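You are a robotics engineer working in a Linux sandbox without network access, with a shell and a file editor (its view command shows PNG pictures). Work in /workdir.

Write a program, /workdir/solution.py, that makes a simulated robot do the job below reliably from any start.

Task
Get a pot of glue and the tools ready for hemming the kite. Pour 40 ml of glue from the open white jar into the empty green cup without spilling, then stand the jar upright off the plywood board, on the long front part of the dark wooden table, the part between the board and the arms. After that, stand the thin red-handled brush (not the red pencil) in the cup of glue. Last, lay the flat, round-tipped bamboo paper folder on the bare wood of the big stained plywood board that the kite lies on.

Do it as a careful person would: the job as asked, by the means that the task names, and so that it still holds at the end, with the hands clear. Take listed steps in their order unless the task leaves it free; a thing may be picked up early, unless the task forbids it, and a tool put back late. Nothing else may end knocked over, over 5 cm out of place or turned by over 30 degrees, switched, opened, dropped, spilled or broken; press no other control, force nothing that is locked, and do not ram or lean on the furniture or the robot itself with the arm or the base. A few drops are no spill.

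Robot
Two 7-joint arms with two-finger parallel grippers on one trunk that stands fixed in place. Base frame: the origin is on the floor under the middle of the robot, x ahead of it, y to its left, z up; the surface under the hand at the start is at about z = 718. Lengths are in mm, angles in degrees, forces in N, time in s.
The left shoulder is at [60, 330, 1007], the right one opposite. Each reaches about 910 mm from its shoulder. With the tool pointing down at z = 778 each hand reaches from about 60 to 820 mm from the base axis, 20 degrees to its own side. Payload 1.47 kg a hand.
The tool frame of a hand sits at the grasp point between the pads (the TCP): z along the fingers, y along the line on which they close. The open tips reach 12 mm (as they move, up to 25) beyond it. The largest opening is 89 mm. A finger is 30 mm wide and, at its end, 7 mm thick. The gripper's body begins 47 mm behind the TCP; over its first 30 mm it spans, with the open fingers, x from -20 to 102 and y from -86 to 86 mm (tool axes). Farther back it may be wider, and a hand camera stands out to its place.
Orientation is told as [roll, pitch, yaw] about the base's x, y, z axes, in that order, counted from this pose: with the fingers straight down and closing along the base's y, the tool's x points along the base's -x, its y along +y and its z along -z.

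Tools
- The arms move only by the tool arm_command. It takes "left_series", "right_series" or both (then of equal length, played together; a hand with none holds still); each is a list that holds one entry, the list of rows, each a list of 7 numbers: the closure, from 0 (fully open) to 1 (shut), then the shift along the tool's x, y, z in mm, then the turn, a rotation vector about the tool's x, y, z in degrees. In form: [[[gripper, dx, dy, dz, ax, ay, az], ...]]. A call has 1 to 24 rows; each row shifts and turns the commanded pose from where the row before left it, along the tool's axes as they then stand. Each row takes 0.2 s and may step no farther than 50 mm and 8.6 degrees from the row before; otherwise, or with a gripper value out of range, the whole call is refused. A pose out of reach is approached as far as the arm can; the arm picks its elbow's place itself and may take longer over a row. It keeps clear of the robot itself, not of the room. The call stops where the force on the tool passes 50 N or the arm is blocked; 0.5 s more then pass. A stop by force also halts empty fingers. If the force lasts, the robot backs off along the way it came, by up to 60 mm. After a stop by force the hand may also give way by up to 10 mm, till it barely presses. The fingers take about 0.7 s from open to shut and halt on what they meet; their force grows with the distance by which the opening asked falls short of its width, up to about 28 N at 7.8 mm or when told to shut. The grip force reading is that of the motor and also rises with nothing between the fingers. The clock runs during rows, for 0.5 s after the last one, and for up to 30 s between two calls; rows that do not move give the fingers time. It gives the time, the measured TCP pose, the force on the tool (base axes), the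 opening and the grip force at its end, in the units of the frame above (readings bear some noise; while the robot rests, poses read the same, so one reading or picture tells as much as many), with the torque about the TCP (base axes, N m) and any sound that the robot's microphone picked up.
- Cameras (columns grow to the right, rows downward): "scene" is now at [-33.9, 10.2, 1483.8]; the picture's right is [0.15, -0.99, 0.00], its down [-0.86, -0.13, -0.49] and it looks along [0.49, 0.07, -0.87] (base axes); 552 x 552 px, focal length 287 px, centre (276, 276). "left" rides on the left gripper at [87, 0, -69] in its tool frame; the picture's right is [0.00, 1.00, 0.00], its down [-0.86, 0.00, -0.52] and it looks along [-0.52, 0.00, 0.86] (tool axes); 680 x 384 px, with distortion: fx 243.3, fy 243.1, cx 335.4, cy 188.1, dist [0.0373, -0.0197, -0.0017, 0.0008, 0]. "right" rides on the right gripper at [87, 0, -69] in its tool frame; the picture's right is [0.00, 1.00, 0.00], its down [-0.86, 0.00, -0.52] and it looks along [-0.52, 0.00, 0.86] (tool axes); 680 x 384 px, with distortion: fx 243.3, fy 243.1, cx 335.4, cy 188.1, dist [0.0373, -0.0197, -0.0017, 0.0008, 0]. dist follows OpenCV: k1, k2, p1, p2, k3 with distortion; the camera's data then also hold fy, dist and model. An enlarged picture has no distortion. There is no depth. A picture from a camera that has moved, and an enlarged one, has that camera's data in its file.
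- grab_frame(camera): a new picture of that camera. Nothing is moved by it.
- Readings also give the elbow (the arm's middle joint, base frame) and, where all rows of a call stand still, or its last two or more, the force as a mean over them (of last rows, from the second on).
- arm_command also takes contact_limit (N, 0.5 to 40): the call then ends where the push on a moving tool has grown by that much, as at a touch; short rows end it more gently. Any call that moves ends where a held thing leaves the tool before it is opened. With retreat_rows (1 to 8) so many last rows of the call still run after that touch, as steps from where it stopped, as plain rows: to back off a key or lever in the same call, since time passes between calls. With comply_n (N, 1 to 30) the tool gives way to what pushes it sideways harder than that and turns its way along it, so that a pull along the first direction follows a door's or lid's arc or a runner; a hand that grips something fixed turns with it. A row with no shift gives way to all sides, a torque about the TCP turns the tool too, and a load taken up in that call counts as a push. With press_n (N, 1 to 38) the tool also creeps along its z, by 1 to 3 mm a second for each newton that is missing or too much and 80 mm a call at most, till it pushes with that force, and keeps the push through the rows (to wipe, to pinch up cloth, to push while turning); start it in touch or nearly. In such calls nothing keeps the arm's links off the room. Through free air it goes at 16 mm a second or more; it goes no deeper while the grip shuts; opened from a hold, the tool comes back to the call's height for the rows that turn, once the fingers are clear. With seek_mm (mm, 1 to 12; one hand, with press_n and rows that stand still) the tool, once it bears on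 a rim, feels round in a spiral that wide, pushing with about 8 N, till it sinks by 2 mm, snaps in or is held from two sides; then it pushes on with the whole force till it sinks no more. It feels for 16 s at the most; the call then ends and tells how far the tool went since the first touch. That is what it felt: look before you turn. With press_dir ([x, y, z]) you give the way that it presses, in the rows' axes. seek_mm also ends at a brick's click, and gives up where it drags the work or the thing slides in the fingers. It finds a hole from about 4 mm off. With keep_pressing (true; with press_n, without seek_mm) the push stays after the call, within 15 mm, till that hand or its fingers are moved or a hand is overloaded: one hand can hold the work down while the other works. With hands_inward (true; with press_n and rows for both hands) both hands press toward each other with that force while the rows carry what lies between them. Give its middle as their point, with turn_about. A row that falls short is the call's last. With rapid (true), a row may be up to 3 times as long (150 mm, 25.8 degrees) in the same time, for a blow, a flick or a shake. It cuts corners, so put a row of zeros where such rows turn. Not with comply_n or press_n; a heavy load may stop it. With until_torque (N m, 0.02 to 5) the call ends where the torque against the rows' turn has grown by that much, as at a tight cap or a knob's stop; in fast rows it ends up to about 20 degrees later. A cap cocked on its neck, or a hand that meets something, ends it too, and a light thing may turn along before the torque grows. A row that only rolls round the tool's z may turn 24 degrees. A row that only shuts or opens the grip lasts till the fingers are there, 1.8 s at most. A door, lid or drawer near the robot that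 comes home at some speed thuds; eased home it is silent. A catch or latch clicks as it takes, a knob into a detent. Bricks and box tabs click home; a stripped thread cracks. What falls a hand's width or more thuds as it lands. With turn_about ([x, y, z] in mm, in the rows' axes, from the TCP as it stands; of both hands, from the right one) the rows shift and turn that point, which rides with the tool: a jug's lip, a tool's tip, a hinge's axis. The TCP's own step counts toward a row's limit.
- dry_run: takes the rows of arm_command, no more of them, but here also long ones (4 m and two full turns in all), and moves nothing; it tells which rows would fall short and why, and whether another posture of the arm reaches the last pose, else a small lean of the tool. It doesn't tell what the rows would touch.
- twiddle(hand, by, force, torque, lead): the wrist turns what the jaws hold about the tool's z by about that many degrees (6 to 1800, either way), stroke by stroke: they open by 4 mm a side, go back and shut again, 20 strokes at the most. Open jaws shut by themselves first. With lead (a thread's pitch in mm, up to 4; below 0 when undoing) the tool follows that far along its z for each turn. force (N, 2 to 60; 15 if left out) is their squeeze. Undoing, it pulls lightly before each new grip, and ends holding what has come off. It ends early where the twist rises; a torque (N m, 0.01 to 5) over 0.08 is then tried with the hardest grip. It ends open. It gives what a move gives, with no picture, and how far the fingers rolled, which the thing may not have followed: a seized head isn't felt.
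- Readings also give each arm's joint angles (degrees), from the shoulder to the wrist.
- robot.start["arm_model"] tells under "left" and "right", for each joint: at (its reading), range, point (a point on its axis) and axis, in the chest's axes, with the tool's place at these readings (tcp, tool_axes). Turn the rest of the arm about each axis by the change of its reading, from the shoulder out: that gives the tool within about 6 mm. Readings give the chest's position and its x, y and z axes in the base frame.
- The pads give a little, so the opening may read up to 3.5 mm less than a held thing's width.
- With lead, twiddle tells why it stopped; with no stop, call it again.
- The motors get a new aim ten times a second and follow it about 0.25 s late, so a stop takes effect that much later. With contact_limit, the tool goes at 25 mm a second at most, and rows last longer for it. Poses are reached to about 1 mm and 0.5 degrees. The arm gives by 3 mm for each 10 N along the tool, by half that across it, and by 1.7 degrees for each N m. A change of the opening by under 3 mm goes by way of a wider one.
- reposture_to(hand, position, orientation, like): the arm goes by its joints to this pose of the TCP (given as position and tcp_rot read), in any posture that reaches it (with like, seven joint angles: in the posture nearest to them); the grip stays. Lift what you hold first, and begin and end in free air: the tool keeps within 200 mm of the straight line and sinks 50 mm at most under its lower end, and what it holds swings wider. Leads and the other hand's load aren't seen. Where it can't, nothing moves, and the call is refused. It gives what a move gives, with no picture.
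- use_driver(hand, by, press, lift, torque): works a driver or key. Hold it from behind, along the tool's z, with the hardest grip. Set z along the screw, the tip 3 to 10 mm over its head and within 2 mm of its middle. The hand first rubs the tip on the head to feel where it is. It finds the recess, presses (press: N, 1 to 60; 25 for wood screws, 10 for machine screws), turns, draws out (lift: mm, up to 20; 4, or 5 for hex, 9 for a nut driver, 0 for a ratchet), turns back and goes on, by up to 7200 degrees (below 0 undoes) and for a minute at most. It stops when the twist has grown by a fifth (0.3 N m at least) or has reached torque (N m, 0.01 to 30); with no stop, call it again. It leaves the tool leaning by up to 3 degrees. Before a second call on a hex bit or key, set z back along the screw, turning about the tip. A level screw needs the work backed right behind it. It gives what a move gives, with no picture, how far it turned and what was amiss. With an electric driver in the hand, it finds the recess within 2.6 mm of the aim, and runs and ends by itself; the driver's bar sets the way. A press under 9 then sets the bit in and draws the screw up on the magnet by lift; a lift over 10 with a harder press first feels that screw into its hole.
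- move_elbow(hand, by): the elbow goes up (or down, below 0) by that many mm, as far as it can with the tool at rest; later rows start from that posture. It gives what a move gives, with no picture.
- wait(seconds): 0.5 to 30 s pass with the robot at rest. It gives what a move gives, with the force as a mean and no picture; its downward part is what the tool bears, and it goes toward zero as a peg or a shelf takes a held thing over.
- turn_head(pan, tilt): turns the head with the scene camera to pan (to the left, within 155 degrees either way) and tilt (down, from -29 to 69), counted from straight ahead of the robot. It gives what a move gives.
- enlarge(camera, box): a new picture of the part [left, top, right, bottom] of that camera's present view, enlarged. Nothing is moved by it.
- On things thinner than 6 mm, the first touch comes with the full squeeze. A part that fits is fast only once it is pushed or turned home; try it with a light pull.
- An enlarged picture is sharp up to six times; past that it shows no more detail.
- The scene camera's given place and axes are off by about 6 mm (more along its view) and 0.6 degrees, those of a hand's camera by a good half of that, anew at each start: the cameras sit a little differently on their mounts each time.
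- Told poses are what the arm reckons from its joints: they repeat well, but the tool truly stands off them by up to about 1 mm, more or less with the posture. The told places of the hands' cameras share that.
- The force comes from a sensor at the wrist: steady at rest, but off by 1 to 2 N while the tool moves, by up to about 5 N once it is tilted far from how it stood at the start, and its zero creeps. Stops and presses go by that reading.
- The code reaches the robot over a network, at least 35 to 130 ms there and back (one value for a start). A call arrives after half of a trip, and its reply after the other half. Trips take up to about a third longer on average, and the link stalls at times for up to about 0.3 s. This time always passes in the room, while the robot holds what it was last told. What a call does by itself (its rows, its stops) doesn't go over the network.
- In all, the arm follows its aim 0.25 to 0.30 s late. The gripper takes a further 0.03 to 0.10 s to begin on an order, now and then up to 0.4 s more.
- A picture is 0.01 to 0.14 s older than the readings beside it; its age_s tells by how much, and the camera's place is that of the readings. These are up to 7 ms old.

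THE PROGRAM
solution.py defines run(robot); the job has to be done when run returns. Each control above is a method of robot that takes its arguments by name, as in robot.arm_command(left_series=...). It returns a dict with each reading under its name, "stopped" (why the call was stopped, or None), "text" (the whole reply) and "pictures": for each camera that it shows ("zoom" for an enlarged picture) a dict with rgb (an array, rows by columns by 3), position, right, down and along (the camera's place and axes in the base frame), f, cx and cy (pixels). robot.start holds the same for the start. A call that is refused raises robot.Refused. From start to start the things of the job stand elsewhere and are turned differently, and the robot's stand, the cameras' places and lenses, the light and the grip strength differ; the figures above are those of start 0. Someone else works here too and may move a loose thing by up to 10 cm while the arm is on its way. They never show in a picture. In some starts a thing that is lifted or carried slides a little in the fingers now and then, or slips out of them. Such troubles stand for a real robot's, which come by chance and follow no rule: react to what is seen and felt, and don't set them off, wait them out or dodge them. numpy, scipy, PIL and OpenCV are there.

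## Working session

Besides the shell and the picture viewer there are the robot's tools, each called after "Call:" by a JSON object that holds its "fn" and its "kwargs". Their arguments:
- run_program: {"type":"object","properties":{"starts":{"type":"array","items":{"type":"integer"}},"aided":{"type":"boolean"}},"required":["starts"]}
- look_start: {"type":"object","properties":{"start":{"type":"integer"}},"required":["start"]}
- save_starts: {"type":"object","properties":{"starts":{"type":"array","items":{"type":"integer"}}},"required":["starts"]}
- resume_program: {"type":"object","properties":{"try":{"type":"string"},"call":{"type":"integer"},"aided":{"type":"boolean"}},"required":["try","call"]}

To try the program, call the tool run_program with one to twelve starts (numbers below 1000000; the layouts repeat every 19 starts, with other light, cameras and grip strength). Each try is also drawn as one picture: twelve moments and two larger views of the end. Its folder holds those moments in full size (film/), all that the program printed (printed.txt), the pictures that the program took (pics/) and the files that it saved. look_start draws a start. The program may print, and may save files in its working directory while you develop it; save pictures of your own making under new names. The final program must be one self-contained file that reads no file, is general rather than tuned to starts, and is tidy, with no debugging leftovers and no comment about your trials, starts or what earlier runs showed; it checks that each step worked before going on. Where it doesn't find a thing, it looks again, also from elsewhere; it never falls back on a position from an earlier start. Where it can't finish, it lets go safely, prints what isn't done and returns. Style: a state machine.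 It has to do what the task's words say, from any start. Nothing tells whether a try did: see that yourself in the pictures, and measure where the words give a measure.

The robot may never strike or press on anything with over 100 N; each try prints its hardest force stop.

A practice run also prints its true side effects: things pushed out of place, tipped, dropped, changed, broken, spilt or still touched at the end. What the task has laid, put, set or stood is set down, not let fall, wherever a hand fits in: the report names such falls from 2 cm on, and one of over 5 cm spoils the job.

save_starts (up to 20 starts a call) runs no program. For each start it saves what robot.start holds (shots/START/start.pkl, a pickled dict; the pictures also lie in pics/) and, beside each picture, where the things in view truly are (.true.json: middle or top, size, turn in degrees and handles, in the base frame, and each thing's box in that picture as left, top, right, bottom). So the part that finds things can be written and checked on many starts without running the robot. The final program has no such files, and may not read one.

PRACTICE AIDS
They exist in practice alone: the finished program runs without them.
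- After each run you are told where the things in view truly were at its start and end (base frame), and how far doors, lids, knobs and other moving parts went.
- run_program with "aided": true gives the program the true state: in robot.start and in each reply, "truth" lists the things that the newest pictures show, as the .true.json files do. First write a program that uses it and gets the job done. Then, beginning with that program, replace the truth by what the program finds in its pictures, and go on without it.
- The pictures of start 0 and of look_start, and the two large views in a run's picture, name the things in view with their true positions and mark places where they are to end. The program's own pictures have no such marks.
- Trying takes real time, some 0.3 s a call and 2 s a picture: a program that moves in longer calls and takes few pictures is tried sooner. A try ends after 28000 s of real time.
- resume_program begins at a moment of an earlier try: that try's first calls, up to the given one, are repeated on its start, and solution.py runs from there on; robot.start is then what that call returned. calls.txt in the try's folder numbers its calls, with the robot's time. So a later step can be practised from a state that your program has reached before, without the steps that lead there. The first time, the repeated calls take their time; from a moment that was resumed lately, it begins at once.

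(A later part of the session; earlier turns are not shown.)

Call:
{"fn": "run_program", "kwargs": {"starts": [100,101,102,103,104,105,106,107,108,109]}}

```text
start 100: the program ran to its end; ended at 203 s after 184 calls; force stops 0; side effects: none; picture: runs/024_start100/film.png
truly, at the start (base frame, mm): glue jar middle [817.0, -54.0, 766.0], turned -58.0 degrees; rinse cup middle [557.0, -12.0, 761.0], turned -158.0 degrees; bench front leaf top [375.0, 47.0, 718.0], turned -90.0 degrees; glue brush middle [695.0, -368.0, 723.0], turned -69.0 degrees; bamboo paper folder middle [369.0, 30.0, 721.0], turned -177.0 degrees; plywood work board top [910.0, -230.0, 720.0], turned -90.0 degrees; paper offcut middle [490.0, -337.0, 720.0], its own corners [[468.0, -298.0, 718.0], [478.0, -350.0, 722.0], [507.0, -380.0, 718.0], [499.0, -276.0, 718.0]], 100% lying open; paper offcut middle [522.0, -303.0, 719.0], its own corners [[500.0, -273.0, 718.0], [469.0, -296.0, 718.0], [558.0, -336.0, 718.0], [555.0, -303.0, 718.0]], 100% lying open; paper offcut middle [552.0, -270.0, 719.0], its own corners [[532.0, -257.0, 723.0], [535.0, -294.0, 719.0], [567.0, -305.0, 718.0], [568.0, -246.0, 718.0]], 100% lying open; paper offcut middle [485.0, -408.0, 720.0], its own corners [[449.0, -394.0, 718.0], [460.0, -420.0, 718.0], [494.0, -423.0, 721.0], [518.0, -395.0, 718.0]], 100% lying open; paper offcut middle [523.0, -385.0, 720.0], its own corners [[502.0, -377.0, 719.0], [507.0, -387.0, 719.0], [545.0, -400.0, 718.0], [531.0, -378.0, 718.0]], 100% lying open; paper offcut middle [547.0, -364.0, 720.0], its own corners [[542.0, -339.0, 718.0], [533.0, -380.0, 718.0], [558.0, -373.0, 720.0], [559.0, -353.0, 718.0]], 100% lying open
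truly, at the end (base frame, mm): glue jar middle [450.0, 227.0, 764.0], turned -21.0 degrees; rinse cup middle [557.0, -12.0, 761.0], turned -158.0 degrees; bench front leaf top [375.0, 47.0, 718.0], turned -90.0 degrees; glue brush middle [553.0, 12.0, 793.0], turned -80.0 degrees; bamboo paper folder middle [693.0, -166.0, 723.0], turned 90.0 degrees; plywood work board top [910.0, -230.0, 720.0], turned -90.0 degrees; clothes peg middle [495.0, 590.0, 723.0], turned -70.0 degrees; thread spool middle [485.0, 520.0, 739.0], turned -90.0 degrees; clothes peg middle [570.0, 600.0, 723.0], turned -20.0 degrees; line spool middle [505.0, -478.0, 738.0], turned -70.0 degrees; small open bag middle [505.0, -478.0, 734.0]; pencil middle [630.0, 540.0, 722.0], turned -2.0 degrees
BRING_JAR: the jar has slid in the fingers
All done; the level of the glue in the cup reads 43 ml.
END t 200.5

start 101: the program ran to its end; ended at 165 s after 148 calls; force stops 0; side effects: none; picture: runs/024_start101/film.png
truly, at the start (base frame, mm): glue jar middle [817.0, -104.0, 766.0], turned -58.0 degrees; rinse cup middle [474.0, -81.0, 761.0], turned 92.0 degrees; bench front leaf top [375.0, -3.0, 718.0], turned -90.0 degrees; glue brush middle [678.0, -75.0, 723.0], turned -83.0 degrees; bamboo paper folder middle [322.0, -359.0, 721.0], turned -144.0 degrees; plywood work board top [910.0, -280.0, 720.0], turned -90.0 degrees
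truly, at the end (base frame, mm): glue jar middle [291.0, 122.0, 764.0], turned 1.0 degrees; rinse cup middle [474.0, -81.0, 761.0], turned 92.0 degrees; bench front leaf top [375.0, -3.0, 718.0], turned -90.0 degrees; glue brush middle [464.0, -58.0, 794.0], turned -75.0 degrees; bamboo paper folder middle [673.0, -288.0, 723.0], turned -90.0 degrees; plywood work board top [910.0, -280.0, 720.0], turned -90.0 degrees; line spool middle [505.0, -528.0, 738.0], turned -70.0 degrees; small open bag middle [505.0, -528.0, 734.0]; clothes peg middle [495.0, 540.0, 723.0], turned -70.0 degrees; thread spool middle [485.0, 470.0, 739.0], turned -90.0 degrees; clothes peg middle [570.0, 550.0, 723.0], turned -20.0 degrees; paper offcut middle [485.0, -458.0, 720.0], its own corners [[449.0, -444.0, 718.0], [460.0, -470.0, 718.0], [494.0, -473.0, 721.0], [518.0, -445.0, 718.0]], 100% lying open; paper offcut middle [523.0, -435.0, 720.0], its own corners [[502.0, -427.0, 719.0], [507.0, -437.0, 719.0], [545.0, -450.0, 718.0], [531.0, -428.0, 718.0]], 100% lying open
All done; the level of the glue in the cup reads 42 ml.
END t 161.8

start 102: the program ran to its end; ended at 177 s after 152 calls; force stops 0; side effects: none; picture: runs/024_start102/film.png
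truly, at the start (base frame, mm): glue jar middle [794.0, -37.0, 766.0], turned 76.0 degrees; rinse cup middle [366.0, -5.0, 761.0], turned 159.0 degrees; bench front leaf top [375.0, 47.0, 718.0], turned -90.0 degrees; glue brush middle [656.0, -344.0, 723.0], turned -40.0 degrees; bamboo paper folder middle [264.0, -219.0, 721.0], turned -37.0 degrees; plywood work board top [910.0, -230.0, 720.0], turned -90.0 degrees; paper offcut middle [490.0, -337.0, 720.0], its own corners [[468.0, -298.0, 718.0], [478.0, -350.0, 722.0], [507.0, -380.0, 718.0], [499.0, -276.0, 718.0]], 100% lying open; paper offcut middle [522.0, -303.0, 719.0], its own corners [[500.0, -273.0, 718.0], [469.0, -296.0, 718.0], [558.0, -336.0, 718.0], [555.0, -303.0, 718.0]], 100% lying open; paper offcut middle [552.0, -270.0, 719.0], its own corners [[532.0, -257.0, 723.0], [535.0, -294.0, 719.0], [567.0, -305.0, 718.0], [568.0, -246.0, 718.0]], 100% lying open; paper offcut middle [485.0, -408.0, 720.0], its own corners [[449.0, -394.0, 718.0], [460.0, -420.0, 718.0], [494.0, -423.0, 721.0], [518.0, -395.0, 718.0]], 100% lying open; paper offcut middle [523.0, -385.0, 720.0], its own corners [[502.0, -377.0, 719.0], [507.0, -387.0, 719.0], [545.0, -400.0, 718.0], [531.0, -378.0, 718.0]], 100% lying open; paper offcut middle [547.0, -364.0, 720.0], its own corners [[542.0, -339.0, 718.0], [533.0, -380.0, 718.0], [558.0, -373.0, 720.0], [559.0, -353.0, 718.0]], 100% lying open; line spool middle [505.0, -478.0, 738.0], turned -70.0 degrees; small open bag middle [505.0, -478.0, 734.0]
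truly, at the end (base frame, mm): glue jar middle [255.0, 288.0, 764.0], turned 173.0 degrees; rinse cup middle [366.0, -5.0, 761.0], turned 159.0 degrees; bench front leaf top [375.0, 47.0, 718.0], turned -90.0 degrees; glue brush middle [354.0, 16.0, 794.0], turned -63.0 degrees; bamboo paper folder middle [673.0, -245.0, 723.0], turned -90.0 degrees; plywood work board top [910.0, -230.0, 720.0], turned -90.0 degrees; clothes peg middle [495.0, 590.0, 723.0], turned -70.0 degrees; thread spool middle [485.0, 520.0, 739.0], turned -90.0 degrees; clothes peg middle [570.0, 600.0, 723.0], turned -20.0 degrees; line spool middle [505.0, -478.0, 738.0], turned -70.0 degrees; small open bag middle [505.0, -478.0, 734.0]; pencil middle [630.0, 540.0, 722.0], turned -2.0 degrees
All done; the level of the glue in the cup reads 40 ml.
END t 174.0

start 103: the program ran to its end; ended at 223 s after 202 calls; force stops 0; side effects: none; picture: runs/024_start103/film.png
truly, at the start (base frame, mm): glue jar middle [769.0, -28.0, 766.0], turned 46.0 degrees; rinse cup middle [501.0, -2.0, 761.0], turned -142.0 degrees; bench front leaf top [375.0, 47.0, 718.0], turned -90.0 degrees; glue brush middle [659.0, -314.0, 723.0], turned 91.0 degrees; bamboo paper folder middle [441.0, -195.0, 721.0], turned -107.0 degrees; plywood work board top [910.0, -230.0, 720.0], turned -90.0 degrees; paper offcut middle [490.0, -337.0, 720.0], its own corners [[468.0, -298.0, 718.0], [478.0, -350.0, 722.0], [507.0, -380.0, 718.0], [499.0, -276.0, 718.0]], 100% lying open; paper offcut middle [522.0, -303.0, 719.0], its own corners [[500.0, -273.0, 718.0], [469.0, -296.0, 718.0], [558.0, -336.0, 718.0], [555.0, -303.0, 718.0]], 100% lying open; paper offcut middle [485.0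, -408.0, 720.0], its own corners [[449.0, -394.0, 718.0], [460.0, -420.0, 718.0], [494.0, -423.0, 721.0], [518.0, -395.0, 718.0]], 100% lying open; paper offcut middle [552.0, -270.0, 719.0], its own corners [[532.0, -257.0, 723.0], [535.0, -294.0, 719.0], [567.0, -305.0, 718.0], [568.0, -246.0, 718.0]], 100% lying open; paper offcut middle [523.0, -385.0, 720.0], its own corners [[502.0, -377.0, 719.0], [507.0, -387.0, 719.0], [545.0, -400.0, 718.0], [531.0, -378.0, 718.0]], 100% lying open; paper offcut middle [547.0, -364.0, 720.0], its own corners [[542.0, -339.0, 718.0], [533.0, -380.0, 718.0], [558.0, -373.0, 720.0], [559.0, -353.0, 718.0]], 100% lying open; line spool middle [505.0, -478.0, 738.0], turned -70.0 degrees; small open bag middle [505.0, -478.0, 734.0]
truly, at the end (base frame, mm): glue jar middle [321.0, 161.0, 764.0], turned 98.0 degrees; rinse cup middle [501.0, -2.0, 761.0], turned -142.0 degrees; bench front leaf top [375.0, 47.0, 718.0], turned -90.0 degrees; glue brush middle [496.0, 21.0, 794.0], turned -75.0 degrees; bamboo paper folder middle [694.0, -20.0, 723.0], turned -120.0 degrees; plywood work board top [910.0, -230.0, 720.0], turned -90.0 degrees; clothes peg middle [495.0, 590.0, 723.0], turned -70.0 degrees; thread spool middle [485.0, 520.0, 739.0], turned -90.0 degrees; clothes peg middle [570.0, 600.0, 723.0], turned -20.0 degrees; line spool middle [505.0, -478.0, 738.0], turned -70.0 degrees; small open bag middle [505.0, -478.0, 734.0]; pencil middle [630.0, 540.0, 722.0], turned -2.0 degrees
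TAKE_BRUSH: the fingers did not close on the brush
All done; the level of the glue in the cup reads 39 ml.
END t 220.7

start 104: the program ran to its end; ended at 170 s after 149 calls; force stops 0; side effects: none; picture: runs/024_start104/film.png
truly, at the start (base frame, mm): glue jar middle [786.0, 0.0, 766.0], turned 16.0 degrees; rinse cup middle [525.0, 17.0, 761.0], turned -53.0 degrees; bench front leaf top [375.0, 47.0, 718.0], turned -90.0 degrees; glue brush middle [649.0, -291.0, 723.0], turned 124.0 degrees; bamboo paper folder middle [311.0, -230.0, 721.0], turned -170.0 degrees; plywood work board top [910.0, -230.0, 720.0], turned -90.0 degrees; paper offcut middle [490.0, -337.0, 720.0], its own corners [[468.0, -298.0, 718.0], [478.0, -350.0, 722.0], [507.0, -380.0, 718.0], [499.0, -276.0, 718.0]], 100% lying open; paper offcut middle [522.0, -303.0, 719.0], its own corners [[500.0, -273.0, 718.0], [469.0, -296.0, 718.0], [558.0, -336.0, 718.0], [555.0, -303.0, 718.0]], 100% lying open; paper offcut middle [485.0, -408.0, 720.0], its own corners [[449.0, -394.0, 718.0], [460.0, -420.0, 718.0], [494.0, -423.0, 721.0], [518.0, -395.0, 718.0]], 100% lying open; paper offcut middle [552.0, -270.0, 719.0], its own corners [[532.0, -257.0, 723.0], [535.0, -294.0, 719.0], [567.0, -305.0, 718.0], [568.0, -246.0, 718.0]], 100% lying open; paper offcut middle [523.0, -385.0, 720.0], its own corners [[502.0, -377.0, 719.0], [507.0, -387.0, 719.0], [545.0, -400.0, 718.0], [531.0, -378.0, 718.0]], 100% lying open; paper offcut middle [547.0, -364.0, 720.0], its own corners [[542.0, -339.0, 718.0], [533.0, -380.0, 718.0], [558.0, -373.0, 720.0], [559.0, -353.0, 718.0]], 100% lying open; line spool middle [505.0, -478.0, 738.0], turned -70.0 degrees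; small open bag middle [505.0, -478.0, 734.0]
truly, at the end (base frame, mm): glue jar middle [386.0, 221.0, 764.0], turned 46.0 degrees; rinse cup middle [525.0, 17.0, 761.0], turned -53.0 degrees; bench front leaf top [375.0, 47.0, 718.0], turned -90.0 degrees; glue brush middle [516.0, 39.0, 793.0], turned -69.0 degrees; bamboo paper folder middle [674.0, -242.0, 723.0], turned -90.0 degrees; plywood work board top [910.0, -230.0, 720.0], turned -90.0 degrees; clothes peg middle [495.0, 590.0, 723.0], turned -70.0 degrees; thread spool middle [485.0, 520.0, 739.0], turned -90.0 degrees; clothes peg middle [570.0, 600.0, 723.0], turned -20.0 degrees; line spool middle [505.0, -478.0, 738.0], turned -70.0 degrees; small open bag middle [505.0, -478.0, 734.0]; pencil middle [630.0, 540.0, 722.0], turned -2.0 degrees
All done; the level of the glue in the cup reads 42 ml.
END t 167.4

start 105: the program ran to its end; ended at 194 s after 167 calls; force stops 0; side effects: none; picture: runs/024_start105/film.png
truly, at the start (base frame, mm): glue jar middle [614.0, 0.0, 766.0], turned -36.0 degrees; rinse cup middle [495.0, 20.0, 761.0], turned 168.0 degrees; bench front leaf top [375.0, 97.0, 718.0], turned -90.0 degrees; glue brush middle [668.0, -268.0, 723.0], turned -108.0 degrees; bamboo paper folder middle [347.0, -256.0, 721.0], turned -157.0 degrees; plywood work board top [910.0, -180.0, 720.0], turned -90.0 degrees; paper offcut middle [490.0, -287.0, 720.0], its own corners [[468.0, -248.0, 718.0], [478.0, -300.0, 722.0], [507.0, -330.0, 718.0], [499.0, -226.0, 718.0]], 100% lying open; paper offcut middle [522.0, -253.0, 719.0], its own corners [[500.0, -223.0, 718.0], [469.0, -246.0, 718.0], [558.0, -286.0, 718.0], [555.0, -253.0, 718.0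]], 100% lying open; paper offcut middle [552.0, -220.0, 719.0], its own corners [[532.0, -207.0, 723.0], [535.0, -244.0, 719.0], [567.0, -255.0, 718.0], [568.0, -196.0, 718.0]], 100% lying open; paper offcut middle [485.0, -358.0, 720.0], its own corners [[449.0, -344.0, 718.0], [460.0, -370.0, 718.0], [494.0, -373.0, 721.0], [518.0, -345.0, 718.0]], 100% lying open; paper offcut middle [523.0, -335.0, 720.0], its own corners [[502.0, -327.0, 719.0], [507.0, -337.0, 719.0], [545.0, -350.0, 718.0], [531.0, -328.0, 718.0]], 100% lying open; paper offcut middle [547.0, -314.0, 720.0], its own corners [[542.0, -289.0, 718.0], [533.0, -330.0, 718.0], [558.0, -323.0, 720.0], [559.0, -303.0, 718.0]], 100% lying open; line spool middle [505.0, -428.0, 738.0], turned -70.0 degrees; small open bag middle [505.0, -428.0, 734.0]
truly, at the end (base frame, mm): glue jar middle [354.0, 253.0, 764.0], turned -53.0 degrees; rinse cup middle [495.0, 20.0, 761.0], turned 168.0 degrees; bench front leaf top [375.0, 97.0, 718.0], turned -90.0 degrees; glue brush middle [487.0, 43.0, 793.0], turned -73.0 degrees; bamboo paper folder middle [675.0, -181.0, 723.0], turned -90.0 degrees; plywood work board top [910.0, -180.0, 720.0], turned -90.0 degrees; thread spool middle [485.0, 570.0, 739.0], turned -90.0 degrees; clothes peg middle [495.0, 640.0, 723.0], turned -70.0 degrees; clothes peg middle [570.0, 650.0, 723.0], turned -20.0 degrees; pencil middle [630.0, 590.0, 722.0], turned -2.0 degrees; line spool middle [505.0, -428.0, 738.0], turned -70.0 degrees; small open bag middle [505.0, -428.0, 734.0]
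TAKE_FOLDER: the folder has moved
All done; the level of the glue in the cup reads 41 ml.
END t 189.9

start 106: the program ran to its end; ended at 171 s after 150 calls; force stops 0; side effects: none; picture: runs/024_start106/film.png
truly, at the start (base frame, mm): glue jar middle [756.0, -33.0, 766.0], turned -54.0 degrees; rinse cup middle [504.0, -15.0, 761.0], turned 158.0 degrees; bench front leaf top [375.0, 47.0, 718.0], turned -90.0 degrees; glue brush middle [632.0, -151.0, 723.0], turned 68.0 degrees; bamboo paper folder middle [239.0, -169.0, 721.0], turned -41.0 degrees; plywood work board top [910.0, -230.0, 720.0], turned -90.0 degrees; paper offcut middle [522.0, -303.0, 719.0], its own corners [[500.0, -273.0, 718.0], [469.0, -296.0, 718.0], [558.0, -336.0, 718.0], [555.0, -303.0, 718.0]], 100% lying open; paper offcut middle [490.0, -337.0, 720.0], its own corners [[468.0, -298.0, 718.0], [478.0, -350.0, 722.0], [507.0, -380.0, 718.0], [499.0, -276.0, 718.0]], 100% lying open; paper offcut middle [552.0, -270.0, 719.0], its own corners [[532.0, -257.0, 723.0], [535.0, -294.0, 719.0], [567.0, -305.0, 718.0], [568.0, -246.0, 718.0]], 100% lying open; paper offcut middle [547.0, -364.0, 720.0], its own corners [[542.0, -339.0, 718.0], [533.0, -380.0, 718.0], [558.0, -373.0, 720.0], [559.0, -353.0, 718.0]], 100% lying open; paper offcut middle [523.0, -385.0, 720.0], its own corners [[502.0, -377.0, 719.0], [507.0, -387.0, 719.0], [545.0, -400.0, 718.0], [531.0, -378.0, 718.0]], 100% lying open; paper offcut middle [485.0, -408.0, 720.0], its own corners [[449.0, -394.0, 718.0], [460.0, -420.0, 718.0], [494.0, -423.0, 721.0], [518.0, -395.0, 718.0]], 100% lying open; line spool middle [505.0, -478.0, 738.0], turned -70.0 degrees; small open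 bag middle [505.0, -478.0, 734.0]; paper scrap middle [713.0, -117.0, 721.0], its own corners [[700.0, -113.0, 720.0], [715.0, -130.0, 720.0], [724.0, -124.0, 720.0], [712.0, -103.0, 720.0]], 100% lying open
truly, at the end (base frame, mm): glue jar middle [321.0, 161.0, 764.0], turned -4.0 degrees; rinse cup middle [504.0, -15.0, 761.0], turned 158.0 degrees; bench front leaf top [375.0, 47.0, 718.0], turned -90.0 degrees; glue brush middle [497.0, 8.0, 793.0], turned -73.0 degrees; bamboo paper folder middle [675.0, -244.0, 723.0], turned -90.0 degrees; plywood work board top [910.0, -230.0, 720.0], turned -90.0 degrees; clothes peg middle [495.0, 590.0, 723.0], turned -70.0 degrees; thread spool middle [485.0, 520.0, 739.0], turned -90.0 degrees; clothes peg middle [570.0, 600.0, 723.0], turned -20.0 degrees; line spool middle [505.0, -478.0, 738.0], turned -70.0 degrees; small open bag middle [505.0, -478.0, 734.0]; pencil middle [630.0, 540.0, 722.0], turned -2.0 degrees
All done; the level of the glue in the cup reads 40 ml.
END t 168.5

start 107: the program ran to its end; ended at 406 s after 330 calls; force stops 0; side effects: none; picture: runs/024_start107/film.png
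truly, at the start (base frame, mm): glue jar middle [659.0, -72.0, 766.0], turned 4.0 degrees; rinse cup middle [546.0, -3.0, 761.0], turned 172.0 degrees; bench front leaf top [375.0, 47.0, 718.0], turned -90.0 degrees; glue brush middle [645.0, -303.0, 723.0], turned 79.0 degrees; bamboo paper folder middle [438.0, -130.0, 721.0], turned 151.0 degrees; plywood work board top [910.0, -230.0, 720.0], turned -90.0 degrees; paper offcut middle [490.0, -337.0, 720.0], its own corners [[468.0, -298.0, 718.0], [478.0, -350.0, 722.0], [507.0, -380.0, 718.0], [499.0, -276.0, 718.0]], 100% lying open; paper offcut middle [522.0, -303.0, 719.0], its own corners [[500.0, -273.0, 718.0], [469.0, -296.0, 718.0], [558.0, -336.0, 718.0], [555.0, -303.0, 718.0]], 100% lying open; paper offcut middle [552.0, -270.0, 719.0], its own corners [[532.0, -257.0, 723.0], [535.0, -294.0, 719.0], [567.0, -305.0, 718.0], [568.0, -246.0, 718.0]], 100% lying open; paper offcut middle [485.0, -408.0, 720.0], its own corners [[449.0, -394.0, 718.0], [460.0, -420.0, 718.0], [494.0, -423.0, 721.0], [518.0, -395.0, 718.0]], 100% lying open; paper offcut middle [523.0, -385.0, 720.0], its own corners [[502.0, -377.0, 719.0], [507.0, -387.0, 719.0], [545.0, -400.0, 718.0], [531.0, -378.0, 718.0]], 100% lying open; paper offcut middle [547.0, -364.0, 720.0], its own corners [[542.0, -339.0, 718.0], [533.0, -380.0, 718.0], [558.0, -373.0, 720.0], [559.0, -353.0, 718.0]], 100% lying open
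truly, at the end (base frame, mm): glue jar middle [354.0, 154.0, 764.0], turned 54.0 degrees; rinse cup middle [546.0, -3.0, 761.0], turned 172.0 degrees; bench front leaf top [375.0, 47.0, 718.0], turned -90.0 degrees; glue brush middle [667.0, -305.0, 723.0], turned 80.0 degrees; bamboo paper folder middle [438.0, -130.0, 721.0], turned 151.0 degrees; plywood work board top [910.0, -230.0, 720.0], turned -90.0 degrees; paper offcut middle [547.0, -364.0, 720.0], its own corners [[542.0, -339.0, 718.0], [533.0, -380.0, 718.0], [558.0, -373.0, 720.0], [559.0, -353.0, 718.0]], 100% lying open; paper offcut middle [523.0, -385.0, 720.0], its own corners [[502.0, -377.0, 719.0], [507.0, -387.0, 719.0], [545.0, -400.0, 718.0], [531.0, -378.0, 718.0]], 100% lying open; paper offcut middle [552.0, -270.0, 719.0], its own corners [[532.0, -257.0, 723.0], [535.0, -294.0, 719.0], [567.0, -305.0, 718.0], [568.0, -246.0, 718.0]], 100% lying open; paper offcut middle [522.0, -303.0, 719.0], its own corners [[500.0, -273.0, 718.0], [469.0, -296.0, 718.0], [558.0, -336.0, 718.0], [555.0, -303.0, 718.0]], 100% lying open; line spool middle [505.0, -478.0, 738.0], turned -70.0 degrees; paper offcut middle [490.0, -337.0, 720.0], its own corners [[468.0, -298.0, 718.0], [478.0, -350.0, 722.0], [507.0, -380.0, 718.0], [499.0, -276.0, 718.0]], 100% lying open; small open bag middle [505.0, -478.0, 734.0]; paper offcut middle [485.0, -408.0, 720.0], its own corners [[449.0, -394.0, 718.0], [460.0, -420.0, 718.0], [494.0, -423.0, 721.0], [518.0, -395.0, 718.0]], 100% lying open; paper strip middle [682.0, -550.0, 720.0], its own corners [[598.0, -532.0, 720.0], [601.0, -557.0, 720.0], [770.0, -561.0, 720.0], [763.0, -540.0, 720.0]], 100% lying open; paper scrap middle [713.0, -117.0, 721.0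], its own corners [[700.0, -113.0, 720.0], [715.0, -130.0, 720.0], [724.0, -124.0, 720.0], [712.0, -103.0, 720.0]], 100% lying open
STAND_BRUSH: the cup is not under the brush
STAND_BRUSH: the cup is not under the brush
STAND_BRUSH: the cup is not under the brush
STAND_BRUSH: the cup is not under the brush
STAND_BRUSH: the cup is not under the brush
STAND_BRUSH: the cup is not under the brush
STAND_BRUSH: the cup is not under the brush
STAND_BRUSH: the cup is not under the brush
STAND_BRUSH: the cup is not under the brush
STAND_BRUSH: the cup is not under the brush
STAND_BRUSH: the cup is not under the brush
STAND_BRUSH: the cup is not under the brush
STAND_BRUSH: the cup is not under the brush
STAND_BRUSH: the cup is not under the brush
Not done: stand the brush in the cup; lay the folder on the board
END t 405.7

start 108: the program ran to its end; ended at 407 s after 373 calls; force stops 0; side effects: none; picture: runs/024_start108/film.png
truly, at the start (base frame, mm): glue jar middle [817.0, -54.0, 766.0], turned -58.0 degrees; rinse cup middle [519.0, -26.0, 761.0], turned 38.0 degrees; bench front leaf top [375.0, 47.0, 718.0], turned -90.0 degrees; glue brush middle [636.0, -218.0, 723.0], turned -79.0 degrees; bamboo paper folder middle [344.0, -85.0, 721.0], turned 57.0 degrees; plywood work board top [910.0, -230.0, 720.0], turned -90.0 degrees
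truly, at the end (base frame, mm): glue jar middle [354.0, 163.0, 764.0], turned -6.0 degrees; rinse cup middle [519.0, -26.0, 761.0], turned 38.0 degrees; bench front leaf top [375.0, 47.0, 718.0], turned -90.0 degrees; glue brush middle [637.0, -223.0, 723.0], turned -80.0 degrees; bamboo paper folder middle [344.0, -85.0, 721.0], turned 57.0 degrees; plywood work board top [910.0, -230.0, 720.0], turned -90.0 degrees; paper scrap middle [713.0, -117.0, 721.0], its own corners [[700.0, -113.0, 720.0], [715.0, -130.0, 720.0], [724.0, -124.0, 720.0], [712.0, -103.0, 720.0]], 100% lying open; paper offcut middle [552.0, -270.0, 719.0], its own corners [[532.0, -257.0, 723.0], [535.0, -294.0, 719.0], [567.0, -305.0, 718.0], [568.0, -246.0, 718.0]], 100% lying open; paper offcut middle [522.0, -303.0, 719.0], its own corners [[500.0, -273.0, 718.0], [469.0, -296.0, 718.0], [558.0, -336.0, 718.0], [555.0, -303.0, 718.0]], 100% lying open; paper offcut middle [547.0, -364.0, 720.0], its own corners [[542.0, -339.0, 718.0], [533.0, -380.0, 718.0], [558.0, -373.0, 720.0], [559.0, -353.0, 718.0]], 100% lying open; paper offcut middle [490.0, -337.0, 720.0], its own corners [[468.0, -298.0, 718.0], [478.0, -350.0, 722.0], [507.0, -380.0, 718.0], [499.0, -276.0, 718.0]], 100% lying open; paper offcut middle [523.0, -385.0, 720.0], its own corners [[502.0, -377.0, 719.0], [507.0, -387.0, 719.0], [545.0, -400.0, 718.0], [531.0, -378.0, 718.0]], 100% lying open; paper offcut middle [485.0, -408.0, 720.0], its own corners [[449.0, -394.0, 718.0], [460.0, -420.0, 718.0], [494.0, -423.0, 721.0], [518.0, -395.0, 718.0]], 100% lying open; glue jar cap middle [903.0, -73.0, 727.0], turned -90.0 degrees; clothes peg middle [495.0, 590.0, 723.0], turned -70.0 degrees; thread spool middle [485.0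, 520.0, 739.0], turned -90.0 degrees
POUR: the jar has slid in the fingers
STAND_BRUSH: the cup is not under the brush
STAND_BRUSH: the cup is not under the brush
STAND_BRUSH: the cup is not under the brush
STAND_BRUSH: the cup is not under the brush
STAND_BRUSH: the cup is not under the brush
STAND_BRUSH: the cup is not under the brush
STAND_BRUSH: the cup is not under the brush
STAND_BRUSH: the cup is not under the brush
STAND_BRUSH: the cup is not under the brush
STAND_BRUSH: the cup is not under the brush
STAND_BRUSH: the cup is not under the brush
STAND_BRUSH: the cup is not under the brush
STAND_BRUSH: the cup is not under the brush
STAND_BRUSH: the cup is not under the brush
Not done: stand the brush in the cup; lay the folder on the board
END t 406.5

start 109: the program ran to its end; ended at 287 s after 222 calls; force stops 0; side effects: none; picture: runs/024_start109/film.png
truly, at the start (base frame, mm): glue jar middle [750.0, -33.0, 766.0], turned 152.0 degrees; rinse cup middle [325.0, -9.0, 761.0], turned 15.0 degrees; bench front leaf top [375.0, 47.0, 718.0], turned -90.0 degrees; glue brush middle [626.0, -157.0, 723.0], turned 81.0 degrees; bamboo paper folder middle [230.0, -267.0, 721.0], turned 78.0 degrees; plywood work board top [910.0, -230.0, 720.0], turned -90.0 degrees; paper offcut middle [490.0, -337.0, 720.0], its own corners [[468.0, -298.0, 718.0], [478.0, -350.0, 722.0], [507.0, -380.0, 718.0], [499.0, -276.0, 718.0]], 100% lying open; paper offcut middle [522.0, -303.0, 719.0], its own corners [[500.0, -273.0, 718.0], [469.0, -296.0, 718.0], [558.0, -336.0, 718.0], [555.0, -303.0, 718.0]], 100% lying open; paper offcut middle [485.0, -408.0, 720.0], its own corners [[449.0, -394.0, 718.0], [460.0, -420.0, 718.0], [494.0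, -423.0, 721.0], [518.0, -395.0, 718.0]], 100% lying open; paper offcut middle [552.0, -270.0, 719.0], its own corners [[532.0, -257.0, 723.0], [535.0, -294.0, 719.0], [567.0, -305.0, 718.0], [568.0, -246.0, 718.0]], 100% lying open; paper offcut middle [523.0, -385.0, 720.0], its own corners [[502.0, -377.0, 719.0], [507.0, -387.0, 719.0], [545.0, -400.0, 718.0], [531.0, -378.0, 718.0]], 100% lying open; paper offcut middle [547.0, -364.0, 720.0], its own corners [[542.0, -339.0, 718.0], [533.0, -380.0, 718.0], [558.0, -373.0, 720.0], [559.0, -353.0, 718.0]], 100% lying open
truly, at the end (base frame, mm): glue jar middle [289.0, 223.0, 764.0], turned -116.0 degrees; rinse cup middle [325.0, -9.0, 761.0], turned 15.0 degrees; bench front leaf top [375.0, 47.0, 718.0], turned -90.0 degrees; glue brush middle [314.0, 13.0, 793.0], turned -60.0 degrees; bamboo paper folder middle [674.0, -16.0, 723.0], turned 90.0 degrees; plywood work board top [910.0, -230.0, 720.0], turned -90.0 degrees; clothes peg middle [495.0, 590.0, 723.0], turned -70.0 degrees; thread spool middle [485.0, 520.0, 739.0], turned -90.0 degrees; clothes peg middle [570.0, 600.0, 723.0], turned -20.0 degrees; line spool middle [505.0, -478.0, 738.0], turned -70.0 degrees; small open bag middle [505.0, -478.0, 734.0]; pencil middle [630.0, 540.0, 722.0], turned -2.0 degrees
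TAKE_FOLDER: reposture_to was refused: it found no way there; nothing moved
TAKE_FOLDER: reposture_to was refused: it found no way there; nothing moved
TAKE_FOLDER: reposture_to was refused: it found no way there; nothing moved
TAKE_FOLDER: reposture_to was refused: it found no way there; nothing moved
TAKE_FOLDER: reposture_to was refused: it found no way there; nothing moved
TAKE_FOLDER: reposture_to was refused: it found no way there; nothing moved
All done; the level of the glue in the cup reads 40 ml.
END t 284.0
```

```bash
cd /workdir; cat dev/mont.py dev/data.py | head -60; for s in 107 108; do echo == $s; grep -n -A14 -m1 "^BRING_BRUSH" runs/024_start$s/dbg.txt | cut -c1-140; done; ls runs/024_start107/pics | head -8
```

```text
import sys
from PIL import Image, ImageDraw
import os
def mont(out, cols, files, scale=1.0):
    ims=[Image.open(f).convert('RGB') for f in files]
    ims=[im.resize((int(im.width*scale),int(im.height*scale)),Image.LANCZOS) for im in ims]
    w=max(i.width for i in ims); h=max(i.height for i in ims)
    rows=(len(ims)+cols-1)//cols
    W=Image.new('RGB',(w*cols,h*rows))
    d=ImageDraw.Draw(W)
    for j,im in enumerate(ims):
        W.paste(im,((j%cols)*w,(j//cols)*h)); d.text(((j%cols)*w+3,(j//cols)*h+3),os.path.basename(files[j]),fill=(255,0,255))
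    W.save(out)
if __name__=='__main__':
    mont(sys.argv[1], int(sys.argv[2]), sys.argv[4:], float(sys.argv[3]))
import json, glob, os, sys, numpy as np, cv2
def load(f):
    p = json.load(open(f[:-4]+'.json'))
    p['rgb'] = cv2.imread(f)[:,:,::-1].copy()
    return p
def entries(pattern):
    for d in sorted(glob.glob('/workdir/runs/'+pattern)):
        if not os.path.exists(d+'/log.json'): continue
        log = json.load(open(d+'/log.json'))
        files = sorted((f for f in glob.glob(d+'/pics/*.png') if not os.path.basename(f).startswith('000')), key=lambda f:int(os.path.basename(f).split('_')[0]))
        assert len(files)==len(log), (d,len(files),len(log))
        k=0; last=None
        for e,f in zip(log,files):
            k = k+1 if e['state']==last else 0
            last=e['state']
            e['file']=f; e['k']=k; e['run']=os.path.basename(d)
            yield e
def sheet(ims, cols, out, w=None):
    H=max(i.shape[0] for i in ims); W=max(i.shape[1] for i in ims)
    rows=(len(ims)+cols-1)//cols
    S=np.zeros((rows*H,cols*W,3),np.uint8)
    for n,i in enumerate(ims):
        i=np.nan_to_num(i).clip(0,255).astype(np.uint8)
        if i.ndim==2: i=np.dstack([i]*3)
        S[n//cols*H:n//cols*H+i.shape[0], n%cols*W:n%cols*W+i.shape[1]]=i
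    if w: S=cv2.resize(S,(w,int(S.shape[0]*w/S.shape[1])),interpolation=cv2.INTER_AREA)
    cv2.imwrite(out,S[:,:,::-1])
def label(im,t):
    im=np.ascontiguousarray(np.nan_to_num(im).clip(0,255).astype(np.uint8))
    if im.ndim==2: im=np.dstack([im]*3)
    cv2.putText(im,t,(4,18),0,0.6,(255,0,255),2); return im
== 107
64:BRING_BRUSH call 100 t 106.7 cpu 10 right [-1, 34, -2, 100, 2, 45, 96] w 6.7
65-   brush 101 [-140.5    0.    22.5] -0.0
66-   confirm 105 cup [5.368e+02 1.000e-01]
67-   head [-14.1  -1.6   0. ]
68-STAND_BRUSH call 106 t 116.6 cpu 10 right [-44, 46, 64, 104, 0, 54, -93] w 6.7
69-   brush 107 [-138.4    0.    23.1] 0.2
70-   brush 109 [-137.3    0.    23.7] 0.5
71-STAND_BRUSH: the cup is not under the brush
72-RECOVER call 109 t 119.5 cpu 10 right [-46, 64, 79, 110, 20, 44, -101] w 6.7
73-   glimpse 113 cup [5.37e+02 2.00e-01]
74-BRING_BRUSH call 113 t 122.9 cpu 10 right [-69, 63, 78, 109, 15, 68, -104] w 6.7
75-   brush 114 [-137.3    0.    23.7] 0.5
76-   confirm 117 cup [5.369e+02 3.000e-01]
77-   head [-14.1  -1.5   0. ]
78-STAND_BRUSH call 118 t 130.0 cpu 10 right [-48, 46, 66, 107, -2, 53, -92] w 6.7
== 108
92:BRING_BRUSH call 149 t 161.7 cpu 13 right [14, 36, 3, 98, -2, 46, -82] w 6.8
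93-   brush 150 [-141.9    0.    26.7] 1.7
94-   confirm 153 cup [521.6 -30. ]
95-   head [-4.6 -8.3  0. ]
96-STAND_BRUSH call 154 t 165.7 cpu 14 right [-11, 21, 18, 109, 36, 61, -118] w 6.8
97-   brush 155 [-142.     0.    26.1] 1.5
98-   brush 157 [-139.9    0.    26.1] 1.5
99-STAND_BRUSH: the cup is not under the brush
100-RECOVER call 157 t 168.4 cpu 14 right [-15, 24, 28, 111, 68, 74, -129] w 6.8
101-   glimpse 161 cup [521.6 -29.9]
102-BRING_BRUSH call 161 t 170.8 cpu 14 right [-30, 24, 18, 107, 55, 95, -134] w 6.8
103-   brush 162 [-140.     0.    25.5] 1.2
104-   confirm 165 cup [521.5 -30.8]
105-   head [-4.8 -9.1  0. ]
106-STAND_BRUSH call 166 t 176.6 cpu 14 right [-15, 21, 21, 112, 36, 60, -119] w 6.8
000_left.json
000_left.png
000_right.json
000_right.png
000_scene.json
000_scene.png
005_scene.json
005_scene.png
```

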